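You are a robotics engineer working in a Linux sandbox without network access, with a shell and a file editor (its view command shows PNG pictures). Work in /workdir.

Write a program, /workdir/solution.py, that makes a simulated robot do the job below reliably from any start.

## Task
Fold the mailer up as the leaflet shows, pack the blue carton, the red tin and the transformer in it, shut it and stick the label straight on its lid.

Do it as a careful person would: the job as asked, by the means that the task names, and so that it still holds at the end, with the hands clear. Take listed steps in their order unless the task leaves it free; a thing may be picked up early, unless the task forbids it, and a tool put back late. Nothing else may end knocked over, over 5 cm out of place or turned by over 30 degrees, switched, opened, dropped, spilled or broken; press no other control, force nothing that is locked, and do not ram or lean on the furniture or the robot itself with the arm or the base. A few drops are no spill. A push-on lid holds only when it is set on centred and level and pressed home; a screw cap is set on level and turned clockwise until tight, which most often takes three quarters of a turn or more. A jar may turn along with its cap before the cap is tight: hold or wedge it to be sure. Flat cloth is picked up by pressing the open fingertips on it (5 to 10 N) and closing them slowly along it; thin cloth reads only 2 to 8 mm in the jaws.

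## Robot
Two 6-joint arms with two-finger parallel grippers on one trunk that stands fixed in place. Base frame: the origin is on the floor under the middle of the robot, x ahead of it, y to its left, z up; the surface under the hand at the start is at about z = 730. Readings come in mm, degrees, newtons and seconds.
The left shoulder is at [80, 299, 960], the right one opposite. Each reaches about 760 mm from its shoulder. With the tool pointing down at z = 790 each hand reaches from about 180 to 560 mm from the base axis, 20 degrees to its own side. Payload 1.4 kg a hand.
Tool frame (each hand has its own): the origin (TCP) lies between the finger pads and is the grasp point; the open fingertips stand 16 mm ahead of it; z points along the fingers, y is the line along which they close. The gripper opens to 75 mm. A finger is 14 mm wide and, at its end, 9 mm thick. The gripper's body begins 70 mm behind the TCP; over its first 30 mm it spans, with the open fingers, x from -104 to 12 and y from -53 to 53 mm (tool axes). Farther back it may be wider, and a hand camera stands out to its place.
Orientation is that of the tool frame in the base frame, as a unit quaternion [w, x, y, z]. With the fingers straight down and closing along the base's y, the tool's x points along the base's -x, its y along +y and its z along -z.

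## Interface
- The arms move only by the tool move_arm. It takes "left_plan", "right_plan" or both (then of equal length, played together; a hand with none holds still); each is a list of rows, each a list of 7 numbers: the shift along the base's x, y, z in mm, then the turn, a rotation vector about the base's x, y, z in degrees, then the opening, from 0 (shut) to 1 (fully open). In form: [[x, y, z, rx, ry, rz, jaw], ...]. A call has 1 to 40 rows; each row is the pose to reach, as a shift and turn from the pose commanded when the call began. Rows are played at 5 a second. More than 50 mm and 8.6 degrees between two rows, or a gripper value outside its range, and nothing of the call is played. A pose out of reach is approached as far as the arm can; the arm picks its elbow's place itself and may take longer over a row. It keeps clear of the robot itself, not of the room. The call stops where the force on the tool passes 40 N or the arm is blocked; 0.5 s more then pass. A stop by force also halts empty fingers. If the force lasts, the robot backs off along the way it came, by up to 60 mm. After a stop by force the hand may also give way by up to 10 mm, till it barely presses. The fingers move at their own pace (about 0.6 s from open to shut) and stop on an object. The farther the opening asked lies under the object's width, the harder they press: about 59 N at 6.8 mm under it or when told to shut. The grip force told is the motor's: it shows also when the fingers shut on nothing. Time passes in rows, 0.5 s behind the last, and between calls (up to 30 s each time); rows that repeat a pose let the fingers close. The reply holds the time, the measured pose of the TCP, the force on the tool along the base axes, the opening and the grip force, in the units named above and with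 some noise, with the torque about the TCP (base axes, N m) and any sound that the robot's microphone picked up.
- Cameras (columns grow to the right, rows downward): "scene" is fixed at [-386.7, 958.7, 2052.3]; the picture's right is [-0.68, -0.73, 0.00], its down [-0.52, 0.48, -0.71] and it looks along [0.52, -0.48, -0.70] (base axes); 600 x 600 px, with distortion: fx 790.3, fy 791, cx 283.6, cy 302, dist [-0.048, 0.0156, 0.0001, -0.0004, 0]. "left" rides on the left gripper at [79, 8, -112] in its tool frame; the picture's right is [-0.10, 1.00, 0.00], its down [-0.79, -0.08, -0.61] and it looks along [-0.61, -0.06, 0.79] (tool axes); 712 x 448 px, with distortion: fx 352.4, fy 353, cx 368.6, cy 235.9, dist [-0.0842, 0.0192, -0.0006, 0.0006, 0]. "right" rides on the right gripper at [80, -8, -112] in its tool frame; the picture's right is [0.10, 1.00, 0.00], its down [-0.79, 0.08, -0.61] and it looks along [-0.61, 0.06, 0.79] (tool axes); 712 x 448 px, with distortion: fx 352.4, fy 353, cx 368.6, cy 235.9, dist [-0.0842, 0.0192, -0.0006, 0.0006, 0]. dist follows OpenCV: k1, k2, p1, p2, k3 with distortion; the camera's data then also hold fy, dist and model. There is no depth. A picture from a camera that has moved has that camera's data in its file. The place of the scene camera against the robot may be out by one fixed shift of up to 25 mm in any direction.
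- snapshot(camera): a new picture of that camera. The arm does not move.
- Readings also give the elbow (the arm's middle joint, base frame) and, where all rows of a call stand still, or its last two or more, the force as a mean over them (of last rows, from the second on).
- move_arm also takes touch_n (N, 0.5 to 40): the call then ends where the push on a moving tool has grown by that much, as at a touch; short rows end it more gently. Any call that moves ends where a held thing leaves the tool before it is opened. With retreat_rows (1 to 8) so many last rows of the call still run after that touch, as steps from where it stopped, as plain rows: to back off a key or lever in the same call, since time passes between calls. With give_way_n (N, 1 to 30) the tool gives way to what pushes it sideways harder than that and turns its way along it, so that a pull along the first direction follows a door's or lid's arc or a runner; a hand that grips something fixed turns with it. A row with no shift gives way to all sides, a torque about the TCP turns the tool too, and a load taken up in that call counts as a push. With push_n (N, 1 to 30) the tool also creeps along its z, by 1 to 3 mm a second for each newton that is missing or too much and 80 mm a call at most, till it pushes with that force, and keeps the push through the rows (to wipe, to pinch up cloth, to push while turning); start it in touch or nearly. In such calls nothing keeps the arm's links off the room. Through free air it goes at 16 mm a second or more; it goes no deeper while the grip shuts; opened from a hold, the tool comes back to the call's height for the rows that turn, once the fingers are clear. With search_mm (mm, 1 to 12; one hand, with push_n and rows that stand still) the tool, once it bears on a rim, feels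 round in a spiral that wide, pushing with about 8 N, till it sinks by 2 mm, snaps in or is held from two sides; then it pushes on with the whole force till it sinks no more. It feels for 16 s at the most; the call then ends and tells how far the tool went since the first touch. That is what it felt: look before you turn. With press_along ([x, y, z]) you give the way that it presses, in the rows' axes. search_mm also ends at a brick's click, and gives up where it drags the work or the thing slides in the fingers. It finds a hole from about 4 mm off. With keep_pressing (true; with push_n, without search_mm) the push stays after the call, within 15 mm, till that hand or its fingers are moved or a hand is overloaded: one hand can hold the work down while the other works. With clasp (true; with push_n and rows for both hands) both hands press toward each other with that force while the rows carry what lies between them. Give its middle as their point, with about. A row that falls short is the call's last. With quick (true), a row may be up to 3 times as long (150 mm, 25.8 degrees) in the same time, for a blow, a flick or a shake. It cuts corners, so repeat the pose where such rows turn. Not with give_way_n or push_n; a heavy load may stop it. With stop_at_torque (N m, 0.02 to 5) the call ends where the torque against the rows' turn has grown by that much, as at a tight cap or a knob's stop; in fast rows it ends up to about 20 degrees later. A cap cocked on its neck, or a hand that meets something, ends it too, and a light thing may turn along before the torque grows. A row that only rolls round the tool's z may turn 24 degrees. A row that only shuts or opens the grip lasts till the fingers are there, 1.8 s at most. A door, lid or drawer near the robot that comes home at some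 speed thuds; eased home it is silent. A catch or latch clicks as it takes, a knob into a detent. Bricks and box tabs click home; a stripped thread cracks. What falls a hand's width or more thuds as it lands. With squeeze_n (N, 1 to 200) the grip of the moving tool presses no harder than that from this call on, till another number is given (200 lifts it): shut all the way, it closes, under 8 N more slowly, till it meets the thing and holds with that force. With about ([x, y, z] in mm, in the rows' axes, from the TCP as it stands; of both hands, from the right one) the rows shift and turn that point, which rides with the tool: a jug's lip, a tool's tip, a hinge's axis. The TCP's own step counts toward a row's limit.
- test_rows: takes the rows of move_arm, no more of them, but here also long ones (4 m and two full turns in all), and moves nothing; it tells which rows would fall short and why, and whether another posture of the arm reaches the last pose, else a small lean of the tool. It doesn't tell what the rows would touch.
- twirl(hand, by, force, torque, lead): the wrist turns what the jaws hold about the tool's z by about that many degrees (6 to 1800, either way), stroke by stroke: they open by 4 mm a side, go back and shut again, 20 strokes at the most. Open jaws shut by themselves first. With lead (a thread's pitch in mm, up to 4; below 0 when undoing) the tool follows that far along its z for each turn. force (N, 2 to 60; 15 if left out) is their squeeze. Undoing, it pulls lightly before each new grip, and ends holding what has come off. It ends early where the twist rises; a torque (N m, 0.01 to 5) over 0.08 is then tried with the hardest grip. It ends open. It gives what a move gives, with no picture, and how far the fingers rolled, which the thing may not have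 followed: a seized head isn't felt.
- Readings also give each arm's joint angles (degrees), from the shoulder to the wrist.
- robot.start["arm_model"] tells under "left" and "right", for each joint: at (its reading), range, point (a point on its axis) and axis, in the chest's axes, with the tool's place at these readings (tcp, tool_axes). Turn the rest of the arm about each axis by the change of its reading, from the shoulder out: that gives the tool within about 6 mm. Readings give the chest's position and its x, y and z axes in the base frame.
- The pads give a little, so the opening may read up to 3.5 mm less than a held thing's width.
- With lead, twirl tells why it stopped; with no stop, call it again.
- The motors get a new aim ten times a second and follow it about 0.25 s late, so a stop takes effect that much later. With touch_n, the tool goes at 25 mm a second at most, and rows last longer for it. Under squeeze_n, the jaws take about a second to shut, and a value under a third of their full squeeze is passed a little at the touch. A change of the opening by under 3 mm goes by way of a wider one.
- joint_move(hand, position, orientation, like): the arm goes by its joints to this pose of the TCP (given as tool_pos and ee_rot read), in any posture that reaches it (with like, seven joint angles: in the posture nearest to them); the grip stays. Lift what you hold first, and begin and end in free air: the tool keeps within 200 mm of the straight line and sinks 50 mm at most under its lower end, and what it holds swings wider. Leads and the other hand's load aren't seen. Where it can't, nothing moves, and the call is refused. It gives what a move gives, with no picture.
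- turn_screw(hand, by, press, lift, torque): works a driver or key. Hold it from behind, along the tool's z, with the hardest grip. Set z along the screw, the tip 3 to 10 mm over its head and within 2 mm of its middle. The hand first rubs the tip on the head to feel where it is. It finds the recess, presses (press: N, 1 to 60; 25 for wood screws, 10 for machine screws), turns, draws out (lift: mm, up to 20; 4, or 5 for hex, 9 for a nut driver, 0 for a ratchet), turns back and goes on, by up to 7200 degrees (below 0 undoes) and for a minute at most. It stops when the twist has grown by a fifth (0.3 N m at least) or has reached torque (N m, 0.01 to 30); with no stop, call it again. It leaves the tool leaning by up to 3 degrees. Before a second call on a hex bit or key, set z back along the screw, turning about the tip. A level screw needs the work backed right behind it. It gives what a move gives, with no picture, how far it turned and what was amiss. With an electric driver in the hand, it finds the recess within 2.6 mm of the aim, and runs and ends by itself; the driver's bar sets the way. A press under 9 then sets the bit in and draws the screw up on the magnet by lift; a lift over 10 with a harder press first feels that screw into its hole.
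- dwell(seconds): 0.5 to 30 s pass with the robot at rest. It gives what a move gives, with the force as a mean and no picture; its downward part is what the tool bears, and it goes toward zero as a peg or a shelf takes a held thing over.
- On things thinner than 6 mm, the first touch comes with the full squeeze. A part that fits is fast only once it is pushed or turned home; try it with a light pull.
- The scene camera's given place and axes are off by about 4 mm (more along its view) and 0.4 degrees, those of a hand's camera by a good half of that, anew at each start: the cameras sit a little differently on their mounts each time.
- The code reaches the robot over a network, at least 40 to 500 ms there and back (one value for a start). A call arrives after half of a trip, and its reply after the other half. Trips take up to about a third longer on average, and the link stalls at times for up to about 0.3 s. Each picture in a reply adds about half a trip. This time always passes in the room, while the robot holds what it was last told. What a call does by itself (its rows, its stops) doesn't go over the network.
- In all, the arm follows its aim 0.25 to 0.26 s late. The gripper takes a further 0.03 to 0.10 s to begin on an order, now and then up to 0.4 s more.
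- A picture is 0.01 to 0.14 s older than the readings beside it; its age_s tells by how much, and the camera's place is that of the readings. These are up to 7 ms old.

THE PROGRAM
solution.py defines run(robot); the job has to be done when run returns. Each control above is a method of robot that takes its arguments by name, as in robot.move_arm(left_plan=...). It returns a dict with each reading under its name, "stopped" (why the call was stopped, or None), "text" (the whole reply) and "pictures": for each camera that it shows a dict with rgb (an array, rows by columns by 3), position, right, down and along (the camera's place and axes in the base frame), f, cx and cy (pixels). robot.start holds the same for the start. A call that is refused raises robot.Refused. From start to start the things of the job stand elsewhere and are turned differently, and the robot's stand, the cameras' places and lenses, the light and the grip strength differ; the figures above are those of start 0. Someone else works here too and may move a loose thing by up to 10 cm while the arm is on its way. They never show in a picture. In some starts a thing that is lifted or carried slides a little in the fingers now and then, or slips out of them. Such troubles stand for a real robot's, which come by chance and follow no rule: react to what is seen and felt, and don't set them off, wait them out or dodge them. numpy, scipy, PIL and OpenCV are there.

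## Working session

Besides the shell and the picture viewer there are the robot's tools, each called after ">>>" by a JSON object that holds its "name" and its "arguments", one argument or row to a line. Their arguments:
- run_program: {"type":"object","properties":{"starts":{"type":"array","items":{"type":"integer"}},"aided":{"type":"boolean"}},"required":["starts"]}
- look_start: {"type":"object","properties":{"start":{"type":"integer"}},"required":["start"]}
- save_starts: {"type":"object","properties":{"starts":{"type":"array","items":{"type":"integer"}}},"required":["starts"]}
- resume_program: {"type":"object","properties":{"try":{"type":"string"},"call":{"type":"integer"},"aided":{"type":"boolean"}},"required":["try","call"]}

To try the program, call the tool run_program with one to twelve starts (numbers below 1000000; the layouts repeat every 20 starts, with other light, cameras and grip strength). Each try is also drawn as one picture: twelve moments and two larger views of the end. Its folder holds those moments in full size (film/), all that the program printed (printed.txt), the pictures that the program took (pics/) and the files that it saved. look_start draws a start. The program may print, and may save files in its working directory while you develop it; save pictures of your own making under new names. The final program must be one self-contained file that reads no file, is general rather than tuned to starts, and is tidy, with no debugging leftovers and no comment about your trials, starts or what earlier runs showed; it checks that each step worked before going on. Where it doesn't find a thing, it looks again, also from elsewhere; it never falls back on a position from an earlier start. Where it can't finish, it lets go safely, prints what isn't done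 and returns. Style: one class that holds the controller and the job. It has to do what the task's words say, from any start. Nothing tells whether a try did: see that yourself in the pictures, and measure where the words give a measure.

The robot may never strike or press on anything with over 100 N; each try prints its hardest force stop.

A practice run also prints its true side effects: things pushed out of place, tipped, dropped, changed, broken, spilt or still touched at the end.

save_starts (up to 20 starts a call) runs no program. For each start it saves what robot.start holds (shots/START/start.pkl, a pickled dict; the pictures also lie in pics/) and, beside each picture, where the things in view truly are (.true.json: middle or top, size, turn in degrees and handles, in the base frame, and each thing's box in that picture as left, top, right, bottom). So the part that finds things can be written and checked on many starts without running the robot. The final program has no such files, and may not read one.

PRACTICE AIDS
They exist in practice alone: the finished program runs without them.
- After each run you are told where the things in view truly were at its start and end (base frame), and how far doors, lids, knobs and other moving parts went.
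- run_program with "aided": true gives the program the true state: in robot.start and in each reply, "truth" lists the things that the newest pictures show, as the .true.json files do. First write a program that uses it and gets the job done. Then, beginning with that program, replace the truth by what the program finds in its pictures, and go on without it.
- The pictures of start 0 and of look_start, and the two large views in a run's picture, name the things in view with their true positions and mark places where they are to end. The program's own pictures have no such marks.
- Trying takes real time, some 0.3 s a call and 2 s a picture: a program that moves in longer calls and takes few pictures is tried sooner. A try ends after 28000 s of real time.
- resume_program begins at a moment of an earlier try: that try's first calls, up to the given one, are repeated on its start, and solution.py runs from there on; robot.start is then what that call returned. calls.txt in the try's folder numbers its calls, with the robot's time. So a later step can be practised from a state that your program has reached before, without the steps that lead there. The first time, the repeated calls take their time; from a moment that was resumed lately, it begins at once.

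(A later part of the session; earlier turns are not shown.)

```bash
cd /workdir; cat dev/devkit.py | tail -n +331; for f in e15 e20 e22; do echo "--- $f"; cat dev/$f.py; done; cat dev/build.sh dev/last.sh dev/pics.sh
```

```text
    for part in ((80,90,100,111,122),(127,132,138,top)):
        mv(d,h,[E(a,a,0) for a in part]); d.show('%s'%(part[-1],),hands=[h])
        if part[-1]==122: follow(d,h)
    d.state=d.robot.dwell(seconds=8); d.show('held',hands=[h])
    mv(d,h,[E(a,a,0) for a in (138,130,123,118,110,100,90,80)]+[E(78,78,.2),E(78,78,.4),E(78,78,.4,70)]); d.show('released',hands=[h])
def upright(R):
    a=np.cross(R[:,2],[0,0,-1]); return Packer.about(Packer.unit(a),np.arccos(-R[2,2]))@R
def via(d,h,R,J=0):
    p=d.placed([0,SIDE[h]*245,165]); R0=d.aim(h)[1]
    if np.linalg.norm(d.turn_between(upright(R0),upright(R)))<50: return []
    return [(p,upright(R0),J),(p,upright(R),J)]
def follow(d,h):
    e=err(d,h); d.box=d.box-[e[0],e[1],0]; d.goal[h]=None; print('  box',d.box)
def zfix(d,h,n=2):
    g=d.goal[h]; off=0
    for _ in range(n):
        e=(g.pos+16*g.rot[:,2]-d.tip(h))[2]
        if abs(e)<.7: break
        off+=1.1*e; mv(d,h,[(g.pos+[0,0,off],g.rot,g.jaw,g.push)],hold=1); d.show('zfix %.1f'%off,hands=[h])
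def front_wall(d,top=149):
    h='right'; y=25
    def G(b,f,jaw=0,depth=14,out=0):
        over=max(0,f-122); A={'root':'B','B':b,'F':f}; jaw=max(jaw,(3+over*.45)/75 if over else 0)
        p=on('F',A,(-117.5+depth-out*.7,y-out*.7,0)); n=frames(A)['F'][0][:,2]
        return W(d,p+[over*.1,0,0],d.turn(y=b+f-over-90)@ori(52,270,90),jaw,(0,max(1.3,37.5*jaw),16),np.array([4,0,-6])*min(1,over/8))
    mv(d,h,[G(52,3,1),G(52,3,.6),G(52,3,.25)]); mv(d,h,[G(52,3,0)],hold=3); d.show('pinched w%.1f'%d.state[h+'_width'],hands=[h])
    p,R=d.pose('left'); mv(d,'left',[(p,R,0),(p-30*R[:,2],R,0),(p-100*R[:,2]+[0,40,40],R,0)]); d.show('off',hands=[h])
    for part in (((45,12),(35,28),(25,45),(15,63),(6,80),(0,90),(0,100),(0,112),(0,122)),((0,127),(0,132),(0,138),(0,144),(0,top))):
        mv(d,h,[G(b,f) for b,f in part],hold=1); d.show('%s'%(part[-1],),hands=[h])
        if part[-1][1]==122: follow(d,h)
    zfix(d,h)
    d.state=d.robot.dwell(seconds=8); d.show('held',hands=[h])
    mv(d,h,[G(0,f) for f in (144,138,130,123)]+[G(0,f,.08) for f in (112,100,90)]+[G(0,86,.2),G(0,85,.2),G(0,85,.2,out=50),G(0,85,.2,out=110)]); d.show('released',hands=[h])
    mv(d,h,[d.park_pose(h)]); d.show('F',snap='scene')
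def back_wall(d,top=151):
    h='left'
    def E(B,a,jaw,out=0,ss=42):
        over=max(0,a-122); jaw=max(jaw,(3+over*.45)/75 if over else 0); n=frames({'B':B})['B'][0][:,2]
        p=on('eBL',{'B':B},(59+ss,108+out,1.3-1.3*(over>0)))
        return W(d,p-[over*.1,0,0],d.turn(y=90-a+over)@ori(32,90,90),jaw,(0,-37.5*jaw*(over>0),16),np.array([-4,0,-8])*min(1,over/8))
    q=E(40,80,1,60); mv(d,h,via(d,h,q[1],1)+[(q[0]+[0,0,60],*q[1:]),E(45,72,.8,40),E(45,72,.8,0)],hold=1); d.show('straddle',hands=[h])
    mv(d,h,[E(45,72,.5),E(45,72,.3),E(50,72,.2),E(56,72,.14),E(62,72,.1),E(68,72,.06),E(72,72,0)],hold=3); d.show('pinched w%.1f'%d.state[h+'_width'],hands=[h])
    for part in ((80,90,100,111,122),(127,132,138,144,top)):
        mv(d,h,[E(a,a,0) for a in part],hold=1); d.show('%s'%(part[-1],),hands=[h])
        if part[-1]==122: follow(d,h)
    zfix(d,h)
    d.state=d.robot.dwell(seconds=8); d.show('held',hands=[h])
    mv(d,h,[E(a,a,0) for a in (144,138,130,123,118,110,100,90,85)]+[E(85,85,.2),E(85,85,.4),E(85,85,.4,70)]); d.show('released',hands=[h])
def walls(d):
    h='right'; y=25
    def G(b,f,jaw=0,depth=14,out=0,mid=False):
        over=max(0,f-122); A={'root':'B','B':b,'F':f}; jaw=max(jaw,(3+over*.45)/75 if over else 0)
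        p=on('F',A,(-117.5+depth-out*.7,y-out*.7,0))
        return W(d,p+[over*.1,0,0],d.turn(y=b+f-over-90)@ori(52,270,90),jaw,(0,1.3 if mid else max(1.3,37.5*jaw),16),np.array([4,0,-7])*min(1,over/8))
    mv(d,h,[G(52,3,1),G(52,3,.6),G(52,3,.25)]); mv(d,h,[G(52,3,0)],hold=3); d.show('pinched w%.1f'%d.state[h+'_width'],hands=[h])
    p,R=d.pose('left'); mv(d,'left',[(p,R,0),(p-30*R[:,2],R,0),(p-100*R[:,2]+[0,40,40],R,0)]); d.show('off',hands=[h])
    mv(d,h,[G(b,f) for b,f in ((45,12),(35,28),(25,45),(15,63),(6,80),(0,90),(0,100),(0,112),(0,122))],hold=1); d.show('122',hands=[h]); follow(d,h)
    mv(d,h,[G(0,f) for f in (127,132,138,144,149)],hold=1); d.show('top',hands=[h])
    d.state=d.robot.dwell(seconds=8); d.show('held',hands=[h])
    mv(d,h,[G(0,f,.22) for f in (144,138,130,123,116,109,102,96,90,85,80,75)],hold=2); d.show('eased',hands=[h]); sync(d,'right'); print(AA(d)['F'])
    mv(d,h,[G(0,88,j,mid=True) for j in (.22,.15,.08,0)],hold=3); d.show('repinched w%.1f'%d.state[h+'_width'],hands=[h])
    h='left'
    def E(B,a,jaw,out=0,ss=42,edge=False):
        over=max(0,a-122); jaw=max(jaw,(3+over*.45)/75 if over else 0); edge=edge or over>0
        p=on('eBL',{'B':B},(59+ss,108+out,1.3-1.3*edge))
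        return W(d,p-[over*.1,0,0],d.turn(y=90-a+over)@ori(32,90,90),jaw,(0,-37.5*jaw*edge,16),np.array([-4,0,-6])*min(1,over/8))
    q=E(40,80,1,60); mv(d,h,via(d,h,q[1],1)+[(q[0]+[0,0,60],*q[1:]),E(45,72,.8,40),E(45,72,.8,0)],hold=1); d.show('straddle',hands=[h])
    mv(d,h,[E(40,72,.6,edge=True),E(50,72,.45,edge=True),E(60,72,.3,edge=True),E(70,74,.2,edge=True),E(80,80,.12,edge=True),E(82,82,0)],hold=3); d.show('pinched w%.1f'%d.state[h+'_width'],hands=HANDS)
    mv(d,'right',[G(0,88,.1,mid=True),G(0,94,.22),G(0,100,.22),G(0,94,.22),G(0,88,.22),G(0,88,.22,mid=True),G(0,88,.22,out=50,mid=True),G(0,88,.22,out=110,mid=True)]); d.show('F free',hands=HANDS)
    mv(d,'right',[d.park_pose('right')])
    mv(d,h,[E(a,a,0) for a in (90,100,111,122)],hold=1); d.show('122',hands=[h]); follow(d,h)
    mv(d,h,[E(a,a,0) for a in (127,132,138,145)],hold=1); d.show('top',hands=[h])
    d.state=d.robot.dwell(seconds=10); d.show('held',hands=[h])
    mv(d,h,[E(a,a,.25,edge=True) for a in (140,134,128,122,116,110,104,98,92,86,80,74)],hold=2); d.show('eased',hands=[h])
    mv(d,h,[E(82,82,.4),E(82,82,.4,70)]); d.show('released',hands=[h])
from plan import key
def rollP(d,g,o,phi,gap=2,jaw=None,out=0):
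    k='L' if g>0 else 'R'
    p,R,J,L,A=rollpose(g,o,phi,gap=gap); n=frames(A)['i'+k][0][:,2]
    f=n*np.interp(o+phi,[30,60,130,240,265],[0,2,2.5,3,0]); f[1]*=np.interp(o+phi,[100,130],[1,0])
    return W(d,p+[0,g*out,0],R,J if jaw is None else jaw,L,f)
def roll1(d,h):
    g=SIDE[h]; k='L' if g>0 else 'R'; P=lambda *a,**kw:rollP(d,g,*a,**kw)
    p,R,J,f=P(-6,40,out=20); mv(d,h,[(p+[0,0,15],R,J),(p,R,J),P(-6,40,out=10)]); d.show('under',hands=[h])
    for part in (((0,40),(8,40),(18,40)),((32,40),(46,40),(60,40)),((75,40),(84,44),(85,55)),((85,72),(85,90)),((85,102),(85,112))):
        mv(d,h,[P(*q) for q in part],step=12); d.show('%s'%(part[-1],),hands=[h])
        if ang(d,'o'+k)<min(part[-1][0],90)-35: raise RuntimeError('lost')
def upright_walls(d):
    h='right'; R=rot(-2,-25,86); p,R0=d.pose(h)
    PF=lambda a,up=0:W(d,on('F',{'F':a},(-59-46,-55,-4.5))+[0,0,up],R,0,(0,-3.75,14))
    mv(d,h,[(p,R0,0),(p+[8,0,20],R0,0),(p+[8,-20,75],R0,0),PF(55,45),PF(60)]); d.show('before F',hands=[h])
    mv(d,h,[PF(a) for a in (70,80,88,93)],hold=1); d.show('F up',hands=HANDS)
    K={60:(-7,-68,25),92:(24,-69,59)}
    PB=lambda a,out=0,up=0:W(d,on('B',{'B':a},(59+45,-82-out,-4.5))+[0,0,up],key(K,a),0,(0,3.75,14))
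    mv(d,h,[PF(80),PF(70),PF(66,50),W(d,[-40,-170,120],R),PB(50,90,50),PB(45,50),PB(48)]); d.show('before B',hands=HANDS)
    mv(d,h,[PB(a) for a in (60,70,80,86,92)],hold=1); d.show('B up',hands=HANDS)
def roll2(d,h):
    g=SIDE[h]; P=lambda *a,**kw:rollP(d,g,*a,**kw)
    for part in (((85,125),(85,135)),((86,150),(88,162)),((89,172),)):
        mv(d,h,[P(*q) for q in part],step=12); d.show('%s'%(part[-1],),hands=[h])
    mv(d,h,[P(90,180,jaw=.15,gap=0),P(90,180,jaw=0,gap=0)],hold=4); d.show('squeezed w%.1f'%d.state[h+'_width'],hands=[h])
    p,R,J,f=P(90,180,jaw=.3,gap=0); mv(d,h,[(p,R,J),(p,R,J),(p-90*R[:,2],R,J)]); d.show('off')
OFFS=np.array([5.6,-.7,0])
def sync(d,cam='left'):
    T=d.truth(cam); m=T['mailer']; d.box=np.array([*m['centre'][:2],m['yaw']+90.])+OFFS
    d.lasta.update({k:T[k]['now'] for k in SHORT if k in T})
def rollP(d,g,o,phi,gap=2,jaw=None,out=0):
    k='L' if g>0 else 'R'
    p,R,J,L,A=rollpose(g,o,phi,x0=-6,gap=gap,pitch=19,lean=26); n=frames(A)['i'+k][0][:,2]
    f=n*np.interp(o+phi,[30,60,130,240,265],[0,2,2.5,3,0]); f[1]*=np.interp(o+phi,[100,130],[1,0])
    return W(d,p+[0,g*out,0],R,J if jaw is None else jaw,L,f)
def roll1(d,h):
    g=SIDE[h]; k='L' if g>0 else 'R'; P=lambda *a,**kw:rollP(d,g,*a,**kw)
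    p,R,J,f=P(-6,40,out=20); mv(d,h,[(p+[0,0,15],R,J),(p,R,J),P(-6,40,out=10)]); d.show('under',hands=[h])
    for part in (((0,40),(8,40),(18,40),(32,40),(46,40),(60,40)),((75,40),(84,44),(85,55)),((85,72),(85,90))):
        mv(d,h,[P(*q) for q in part],step=12); d.show('%s'%(part[-1],),hands=[h])
        if ang(d,'o'+k)<min(part[-1][0],90)-35: raise RuntimeError('lost')
def roll2(d,h):
    g=SIDE[h]; P=lambda *a,**kw:rollP(d,g,*a,**kw)
    for part in (((85,102),(85,112)),((85,125),(85,135)),((86,150),(88,162)),((89,172),)):
        mv(d,h,[P(*q) for q in part],step=12); d.show('%s'%(part[-1],),hands=[h])
    mv(d,h,[P(90,180,jaw=.15,gap=0),P(90,180,jaw=0,gap=0)],hold=4); d.show('squeezed w%.1f'%d.state[h+'_width'],hands=[h])
    p,R,J,f=P(90,180,jaw=.3,gap=0); mv(d,h,[(p,R,J),(p,R,J),(p-90*R[:,2],R,J)]); d.show('off')
def earE(d,B,a,jaw,out=0,ss=42,edge=False):
    over=max(0,a-122); jaw=max(jaw,(3+over*.45)/75 if over else 0); edge=edge or over>0
    p=on('eBL',{'B':B},(59+ss,108+out,1.3-1.3*edge))
    return W(d,p-[over*.1,0,0],d.turn(y=90-a+over)@ori(32,90,90),jaw,(0,-37.5*jaw*edge,16),np.array([-4,0,-6])*min(1,over/8))
def upright_walls(d):
    h='left'; R=rot(-2,25,-86); p,R0=d.pose(h); E=lambda *a,**k:earE(d,*a,**k)
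    PF=lambda a,up=0:W(d,on('F',{'F':a},(-59-46,55,-4.5))+[0,0,up],R,0,(0,3.75,14))
    mv(d,h,[(p,R0,0),(p+[8,0,20],R0,0),(p+[8,20,75],R0,0),PF(55,45),PF(60)]); d.show('before F',hands=[h])
    mv(d,h,[PF(a) for a in (70,80,87,92)],hold=1); d.show('F up',hands=HANDS)
    mv(d,h,[PF(80),PF(70),PF(66,60),W(d,[-50,170,150],R)])
    q=E(70,80,.8,60); mv(d,h,via(d,h,q[1],.8)+[(q[0]+[0,0,60],*q[1:]),E(72,80,.7,40),E(72,80,.7,0)],hold=1); d.show('straddle',hands=[h])
    mv(d,h,[E(66,80,.45,edge=True),E(76,82,.25,edge=True),E(86,86,.12,edge=True),E(88,88,0),E(89,89,0)],hold=3); d.show('pinched w%.1f'%d.state[h+'_width'],hands=HANDS)
def walls(d):
    h='right'; y=25; E=lambda *a,**k:earE(d,*a,**k)
    def G(b,f,jaw=0,depth=14,out=0,mid=False):
        over=max(0,f-122); A={'root':'B','B':b,'F':f}; jaw=max(jaw,(3+over*.45)/75 if over else 0)
        p=on('F',A,(-117.5+depth-out*.7,y-out*.7,0))
        return W(d,p+[over*.1,0,0],d.turn(y=b+f-over-90)@ori(52,270,90),jaw,(0,1.3 if mid else max(1.3,37.5*jaw),16),15*np.array([.45,0,-.9])*min(1,over/20))
    mv(d,h,[G(52,3,1),G(52,3,.6),G(52,3,.25)]); mv(d,h,[G(52,3,0)],hold=3); d.show('pinched w%.1f'%d.state[h+'_width'],hands=[h])
    p,R=d.pose('left'); mv(d,'left',[(p,R,0),(p-30*R[:,2],R,0),(p-100*R[:,2]+[0,40,40],R,0)]); d.show('off',hands=[h])
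    mv(d,h,[G(b,f) for b,f in ((45,12),(35,28),(25,45),(15,63),(6,80),(0,90),(0,100),(0,112),(0,122))],hold=1); d.show('122',hands=[h]); follow(d,h)
    mv(d,h,[G(0,f) for f in (127,132,138,144,149)],hold=1); d.show('top',hands=[h])
    d.state=d.robot.dwell(seconds=8); d.show('held',hands=[h])
    mv(d,h,[G(0,f,.22) for f in (144,138,130,123,115,107,99)]+[G(0,88,.22,mid=True)]); mv(d,h,[G(0,88,.1,mid=True),G(0,88,0)],hold=2); d.show('repinched w%.1f'%d.state[h+'_width'],hands=[h])
    h='left'
    q=E(40,80,1,60); mv(d,h,via(d,h,q[1],1)+[(q[0]+[0,0,60],*q[1:]),E(45,72,.8,40),E(45,72,.8,0)],hold=1); d.show('straddle',hands=[h])
    mv(d,h,[E(40,72,.6,edge=True),E(50,72,.45,edge=True),E(60,72,.3,edge=True),E(70,74,.2,edge=True),E(80,80,.12,edge=True),E(82,82,0)],hold=3); d.show('pinched w%.1f'%d.state[h+'_width'],hands=HANDS)
    mv(d,'right',[G(0,88,.1,mid=True),G(0,88,.22,mid=True),G(0,88,.22,out=50,mid=True),G(0,88,.22,out=110,mid=True)]); d.show('F free',hands=HANDS)
    mv(d,'right',[d.park_pose('right')])
    mv(d,h,[E(a,a,0) for a in (90,100,111,122)],hold=1); d.show('122',hands=[h]); follow(d,h)
    mv(d,h,[E(a,a,0) for a in (127,132,138,143)],hold=1); d.show('top',hands=[h])
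    d.state=d.robot.dwell(seconds=8); d.show('held',hands=[h])
    mv(d,h,[E(a,a,.22,edge=True) for a in (138,130,123,114,105,96)]+[E(85,85,.3),E(80,80,.4),E(80,80,.4,70)]); d.show('released',hands=[h])

def roll2(d,h):
    g=SIDE[h]
    def P(o,phi,down=0,**kw):
        p,R,J,f=rollP(d,g,o,phi,**kw); return p-[0,0,down],R,J,f
    for part in (((85,102,-2),(85,112,-4),(85,125,-5),(85,135,-6)),((86,150,-6),(88,162,-4)),((89,168,-2),(89,173,0))):
        mv(d,h,[P(*q) for q in part],step=12); d.show('%s'%(part[-1],),hands=[h])
    mv(d,h,[P(90,177,2,jaw=.17,gap=0),P(90,180,4,jaw=.12,gap=0),P(90,180,6,jaw=0,gap=0)],hold=4); d.show('squeezed w%.1f'%d.state[h+'_width'],hands=[h])
    p,R,J,f=P(90,180,6,jaw=.3,gap=0); mv(d,h,[(p,R,J),(p,R,J),(p-90*R[:,2],R,J)]); d.show('off')
def closeP(d,g,phi,lam,u,gap=1,jaw=None,o=89,x0=-6,pitch=19,f=2.5):
    k='L' if g>0 else 'R'; t=min(95,phi-35); A={'o'+k:o,'t'+k:t,'i'+k:phi-t}
    R=rot(-pitch,g*lam,0); tip=on('i'+k,A,(x0,g*(158.5+u),-4.2)); tip[2]=max(tip[2],62.4-u*c(180-phi)+4.2*s(180-phi)) if phi>155 else tip[2]
    dy=94.3+gap-g*tip[1]
    w=max(0,(dy/c(lam) if lam>0 else dy*c(lam)-(59.8-tip[2])*s(lam))-3.75); w=min(w,75)
    n=frames(A)['i'+k][0][:,2]*f; n[1]=0
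    return W(d,tip,R,w/75 if jaw is None else jaw,(0,-g*(w/2+3.75),12),n)
def roll2(d,h):
    g=SIDE[h]; P=lambda *a,**k:closeP(d,g,*a,**k)
    for part in (((102,27,42),(112,22,43),(124,12,45),(135,3,47)),((146,-5,49),(156,-10,50)),((164,-10,50),(171,-8,49))):
        mv(d,h,[P(*q) for q in part],step=12); d.show('%s w%.1f g%.0f'%(part[-1],d.state[h+'_width'],d.state[h+'_grasp_force']),hands=[h])
    mv(d,h,[P(177,-4,49,gap=-1),P(180,0,49,gap=-2),P(180,0,49,jaw=0)],hold=4); d.show('squeezed w%.1f'%d.state[h+'_width'],hands=[h])
    p,R,J,f=P(180,0,49,jaw=.3,f=0); mv(d,h,[(p,R,.1),(p,R,.15),(p,R,.2),(p,R,J)]); d.show('open'); mv(d,h,[(p-90*R[:,2],R,J)]); d.show('off')
def roll2(d,h):
    g=SIDE[h]; P=lambda *a,**k:closeP(d,g,*a,**k)
    for part in (((102,27,42),(112,22,43),(124,12,45),(135,3,47),(146,-5,49),(156,-10,50)),((164,-10,50),(171,-10,50))):
        mv(d,h,[P(*q) for q in part],step=12); d.show('%s w%.1f g%.0f'%(part[-1],d.state[h+'_width'],d.state[h+'_grasp_force']),hands=[h])
    p,R,J,f=P(181,-9,50,gap=0,f=0)
    mv(d,h,[P(177,-10,50,gap=-1),(p,R,J-.03),(p,R,0)],hold=5,squeeze_n=30); d.show('squeezed w%.1f g%.0f'%(d.state[h+'_width'],d.state[h+'_grasp_force']),hands=[h])
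    w=d.state[h+'_width']/75
    mv(d,h,[(p-[0,0,k],R,w+j) for k,j in((1,-.02),(2,0),(3,.02),(4,.04),(5,.08),(5,.16))],hold=2,squeeze_n=200); d.show('open',hands=[h])
    mv(d,h,[(p-90*R[:,2],R,w+.16)],hold=10); d.look(h); d.show('off')
def resync(d,hands=HANDS):
    for h in hands:
        p,R=d.command[h]; x,y,z,w=Rotation.from_matrix(R).as_quat()
        try: d.state=d.robot.joint_move(hand=h,position=[float(v) for v in p],orientation=[float(w),float(x),float(y),float(z)],like=d.state[h+'_joint angles'])
        except d.robot.Refused as e: print('refused',e)
def rot2(pitch,lean): return Packer.turn(x=-lean)@Packer.turn(y=pitch)@DOWN
def closeP(d,g,phi,lam,u,gap=1,jaw=None,o=89,x0=-12,pitch=21,f=2.5):
    k='L' if g>0 else 'R'; t=min(95,phi-35); A={'o'+k:o,'t'+k:t,'i'+k:phi-t}
    R=rot2(-pitch,g*lam); tip=on('i'+k,A,(x0,g*(158.5+u),-4.2)); tip[2]=max(tip[2],62.4-u*c(180-phi)+4.2*s(180-phi)) if phi>155 else tip[2]
    dy=94.3+gap-g*tip[1]
    w=max(0,(dy/c(lam) if lam>0 else dy*c(lam)-(59.8-tip[2])*s(lam))-3.75); w=min(w,75)
    n=frames(A)['i'+k][0][:,2]*f; n[1]=0
    return W(d,tip,R,w/75 if jaw is None else jaw,(0,-g*(w/2+3.75),12),n)
def rollP(d,g,o,phi,gap=2,jaw=None,out=0):
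    k='L' if g>0 else 'R'
    p,R,J,L,A=rollpose(g,o,phi,x0=-10,gap=gap,pitch=20,lean=26); n=frames(A)['i'+k][0][:,2]; a=o+phi
    R=rot2(-np.interp(a,[70,170],[14,19]),g*np.interp(a,[60,130],[26,30]))
    f=n*np.interp(a,[30,60,130,240,265],[0,2,2.5,3,0]); f[1]*=np.interp(a,[100,130],[1,0])
    return W(d,p+[0,g*out,0],R,J if jaw is None else jaw,L,f)
def roll2(d,h):
    g=SIDE[h]; P=lambda *a,**k:closeP(d,g,*a,**k)
    for part in (((102,27,42),(112,22,43),(124,12,45),(135,3,47),(146,-5,49),(156,-10,50)),((164,-10,50),(171,-10,50))):
        mv(d,h,[P(*q) for q in part],step=12); d.show('%s w%.1f g%.0f'%(part[-1],d.state[h+'_width'],d.state[h+'_grasp_force']),hands=[h])
    p,R,J,f=P(181,-8,50,gap=0,f=0)
    mv(d,h,[P(177,-9,50,gap=-1),(p,R,J-.03),(p,R,0)],hold=5,squeeze_n=25); d.show('squeezed w%.1f g%.0f'%(d.state[h+'_width'],d.state[h+'_grasp_force']),hands=[h])
    w=d.state[h+'_width']/75
    mv(d,h,[(p-[0,0,k],R,w+j) for k,j in((1,-.02),(2,0),(3,.02),(4,.04),(4,.08),(4,.16))],hold=2,squeeze_n=200); d.show('open',hands=[h])
    R=rot2(-21,0); S=lambda z,J=0,f=0:W(d,[-18,88.5*g,z],R,J,(7,0,16),(0,0,-f))
    mv(d,h,[S(45,.35),S(76,.35),S(76,.15),S(76,0),S(70),S(65),S(62),S(60,0,8)],hold=2); d.show('press',hands=[h])
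    for z,f in((58,14),(56,20)): mv(d,h,[S(z,0,f)],hold=2); d.show('press',hands=[h])
    mv(d,h,[S(66),S(100),W(d,[-10,150*g,140],R)]); d.look(h); d.show('off')
def shift(d,x=352):
    h='right'; unhold(d,'left'); R=d.turn(y=-2)@ori(52,270,90)
    G=lambda f,jaw,out=0:W(d,on('F',{'F':f},(-103.5-out*.7,25-out*.7,1.3)),R,jaw)
    mv(d,h,[G(88,.45,110),G(86,.45,50),G(86,.45),G(88,.3),G(88,.15),G(88,0)],hold=3); d.show('F pinched w%.1f'%d.state[h+'_width'],hands=[h])
    d.box=np.array([max(x,d.box[0]),d.box[1],0]); mv(d,h,[G(90,0)],step=8,hold=2); d.show('shifted',hands=[h])
    mv(d,h,[G(90,.1),G(90,.22),G(90,.22,50),G(90,.22,110)]); d.show('free')
def pinch_B(d):
    h='left'; E=lambda *a,**k:earE(d,*a,**k); unhold(d,h)
    q=E(70,80,.8,60); mv(d,h,via(d,h,q[1],.8)+[(q[0]+[0,0,60],*q[1:]),E(72,80,.7,40),E(72,80,.7,0)],hold=1); d.show('straddle',hands=[h])
    mv(d,h,[E(66,80,.45,edge=True),E(76,82,.25,edge=True),E(86,86,.12,edge=True),E(88,88,0),E(89,89,0)],hold=3); d.show('pinched w%.1f'%d.state[h+'_width'],hands=HANDS)
def roll1(d,h):
    g=SIDE[h]; k='L' if g>0 else 'R'; P=lambda *a,**kw:rollP(d,g,*a,**kw)
    p,R,J,f=P(-6,40,out=20); mv(d,h,[(p+[0,0,15],R,J),(p,R,J),P(-6,40,out=10)]); d.show('under',hands=[h])
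    for part in (((0,40),(8,40),(18,40),(32,40),(46,40),(60,40)),((75,40),(84,44),(85,55))):
        mv(d,h,[P(*q) for q in part],step=12); d.show('%s'%(part[-1],),hands=[h])
        if ang(d,'o'+k)<min(part[-1][0],90)-35: raise RuntimeError('lost')
def roll15(d,h):
    mv(d,h,[rollP(d,SIDE[h],*q) for q in ((85,72),(85,90))],step=12); d.show('90',hands=[h])
def fold_ear(d,h,e,top=150):
    A={'F':ang(d,'F'),'B':ang(d,'B')}; g=SIDE[h]
    def P(psi,k=1,r=46,up=0,jaw=None):
        Rf=frames({**A,e:psi})[e][0]; p,R,J,L=earpose(e,A,psi,r)
        return W(d,p+[0,0,up],R,J if jaw is None else jaw,L,k*np.interp(psi,[0,20,160],[0,1.5,2.5])*Rf[:,2])
    p,R,J,f=P(-14 if e[1]=='F' else -8,0); sx=1 if e[1]=='B' else -1; mv(d,h,via(d,h,R,J)+[(p+[sx*25,70*g,100],R,J),(p+[sx*28,40*g,45],R,J),(p+[sx*12,8*g,8],R,J),(p,R,J)])
    mv(d,h,[P(a) for a in (0,10,20,32,45,60,75,90,102,114,126,138,top)],hold=18); d.show(e,hands=[h])
    u=-10*(g>0); mv(d,h,[P(140,.5,up=u*.2,jaw=0),P(125,.3,up=u*.7,jaw=0),P(110,.1,up=u,jaw=0),P(95,0,up=u,jaw=0),P(78,0,up=u,jaw=0),P(78,0,up=u,jaw=0)]); p,R=d.aim(h); mv(d,h,[(p+[-8,25*g,10],R,0),(p+[-10,45*g,60],R,0)]); d.show('rel')
def pinch_B(d):
    upright_walls(d)
def roll2(d,h):
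    g=SIDE[h]; P=lambda *a,**k:closeP(d,g,*a,**k); S=lambda t:d.show('%s w%.1f g%.0f'%(t,d.state[h+'_width'],d.state[h+'_grasp_force']),hands=[h])
    mv(d,h,[P(*q) for q in ((102,27,42),(112,22,43),(124,12,45),(135,3,46),(146,-5,47),(156,-10,47))],step=12); S(156)
    p,R,J,f=P(181,-6,44,gap=0,f=0)
    mv(d,h,[P(164,-10,47),P(171,-10,46),P(177,-8,45,gap=-1),(p,R,J-.03),(p,R,0)],hold=4,squeeze_n=25); S('squeezed')
    mv(d,h,[(p,R,0)],hold=4,squeeze_n=6); S('light')
    for z,f in((2,5),(4,9),(6,12),(8,14)):
        mv(d,h,[(p-[0,0,z],R,0,np.array([0,0,-f]))],hold=2); S('drag %d'%z)
    p,R=d.pose(h)
    mv(d,h,[(p,R,0),(p,R,.35)],hold=2,squeeze_n=200); S('open')
    R=rot2(-21,0); Q=lambda z,J=0,f=0:W(d,[-18,88.5*g,z],R,J,(7,0,16),(0,0,-f))
    mv(d,h,[Q(25,.7),Q(76,.7),Q(76,.35),Q(76,0),Q(70),Q(65),Q(62),Q(60,0,8)],hold=2); S('press')
    for z,f in((58,14),(56,20)): mv(d,h,[Q(z,0,f)],hold=2); S('press')
    mv(d,h,[Q(66),Q(100),W(d,[-10,150*g,140],R)]); d.look(h); d.show('off')
--- e15
def main(robot):
    d = Dev(robot,'/workdir/runs/012_start9/cal.pkl')
    h='right'
    hold(d,'left',(95,70),ori(40,70,-95)); d.look('left'); d.show('held',hands=['left'])
    y=25; R=d.turn(y=-4)@ori(28,270,90); L=(7,37.5,16); H=7
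    P=lambda x,z,f=0,fz=0:W(d,[x,y,z],R,1,L,(f,0,fz))
    mv(d,h,[P(-110,100),P(-121,40)]); z0=board(d,h,(-121,y),R,1,L); d.show('z0 %.1f'%z0,hands=[h])
    K={25:R,60:ori(42,235,80)}
    A=lambda b:{'root':'B','B':b,'F':b/4}
    def Q(b,k=1,sink=0):
        return W(d,on('F',A(b),(-117.5+sink,y,0))+[1,0,z0-2],mixR(K,b),1,L,(k*np.interp(b,[20,45,65],[H,5,2]),0,0))
    mv(d,h,[P(-121,z0-1),P(-116,z0-1,H),P(-116,z0-1,H)]+[Q(b) for b in (2,5,10,16)],step=10); d.show('first',hands=[h])
    mv(d,h,[Q(8),P(-119,4),P(-123,2),P(-123,z0-2.5)],hold=1); d.show('down',hands=[h])
    mv(d,h,[P(-121,z0-1),P(-116,z0-1,H),Q(2)],step=10)
    for part in ((5,10,16,24),(32,40,48),(56,64),(70,76,82)):
        mv(d,h,[Q(b,1,max(0,b-62)) for b in part]); d.show('b %d'%part[-1],hands=HANDS)
        if ang(d,'B')<part[-1]/3: d.look('scene'); return
    d.state=d.robot.dwell(seconds=5); d.show('held',hands=HANDS); d.look('scene');d.look(h)
    mv(d,h,[Q(b,.3,20) for b in (70,60,50)]); d.show('back',hands=HANDS)
    d.look(h); d.look('scene')
--- e20
def main(robot):
    d = Dev(robot,'/workdir/runs/038_start9/s57.pkl')
    walls(d); resync(d); sync(d); print(d.box,AA(d))
    hold_floor(d,'left')
    for e in ('eBR','eFR'): fold_ear(d,'right',e,155)
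    shift(d); resync(d); print(d.box); sync(d,'right'); print(d.box,AA(d)); hold_floor(d,'left')
    crease_side(d,'right'); roll1(d,'right'); pinch_B(d); roll15(d,'right'); roll2(d,'right')
    E=lambda *a,**k:earE(d,*a,**k)
    mv(d,'left',[E(88,88,.15),E(87,87,.3),E(87,87,.4),E(87,87,.4,70)]); d.show('released'); resync(d); sync(d,'right'); print(d.box,AA(d))
    if ang(d,'oR')<85 or ang(d,'tR')<73: return
    hold_floor(d,'right')
    for e in ('eBL','eFL'): fold_ear(d,'left',e,155)
    crease_side(d,'left'); roll1(d,'left'); roll15(d,'left'); unhold(d,'right'); roll2(d,'left')
    mv(d,'left',[d.park_pose('left')]); mv(d,'right',[d.park_pose('right')]); resync(d); d.look('scene'); d.save('box')
--- e22
def main(robot):
    d = Dev(robot,'/workdir/runs/072_start9/s114.pkl'); h='right'; b=d.box; sync(d,'right'); print(d.box,AA(d)); d.box=b
    if ang(d,'oR')<80: return
    roll2(d,'right')
#!/bin/bash
cd /workdir; cat dev/core.py dev/devkit.py $1 > solution.py; python3 -m py_compile solution.py
#!/bin/bash
cd /workdir; n=$(ls runs | tail -1 | cut -d_ -f1); for d in runs/${n}_*; do echo "== $d"; cut -c1-${1:-220} $d/log.txt; done
#!/bin/bash
# montage of the last k pictures of the last run
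cd /workdir; d=runs/$(ls runs | tail -1); python3 dev/mont.py pics/m.png ${2:-2} ${3:-0.8} $(ls $d/pics/*.png | tail -${1:-4})
```

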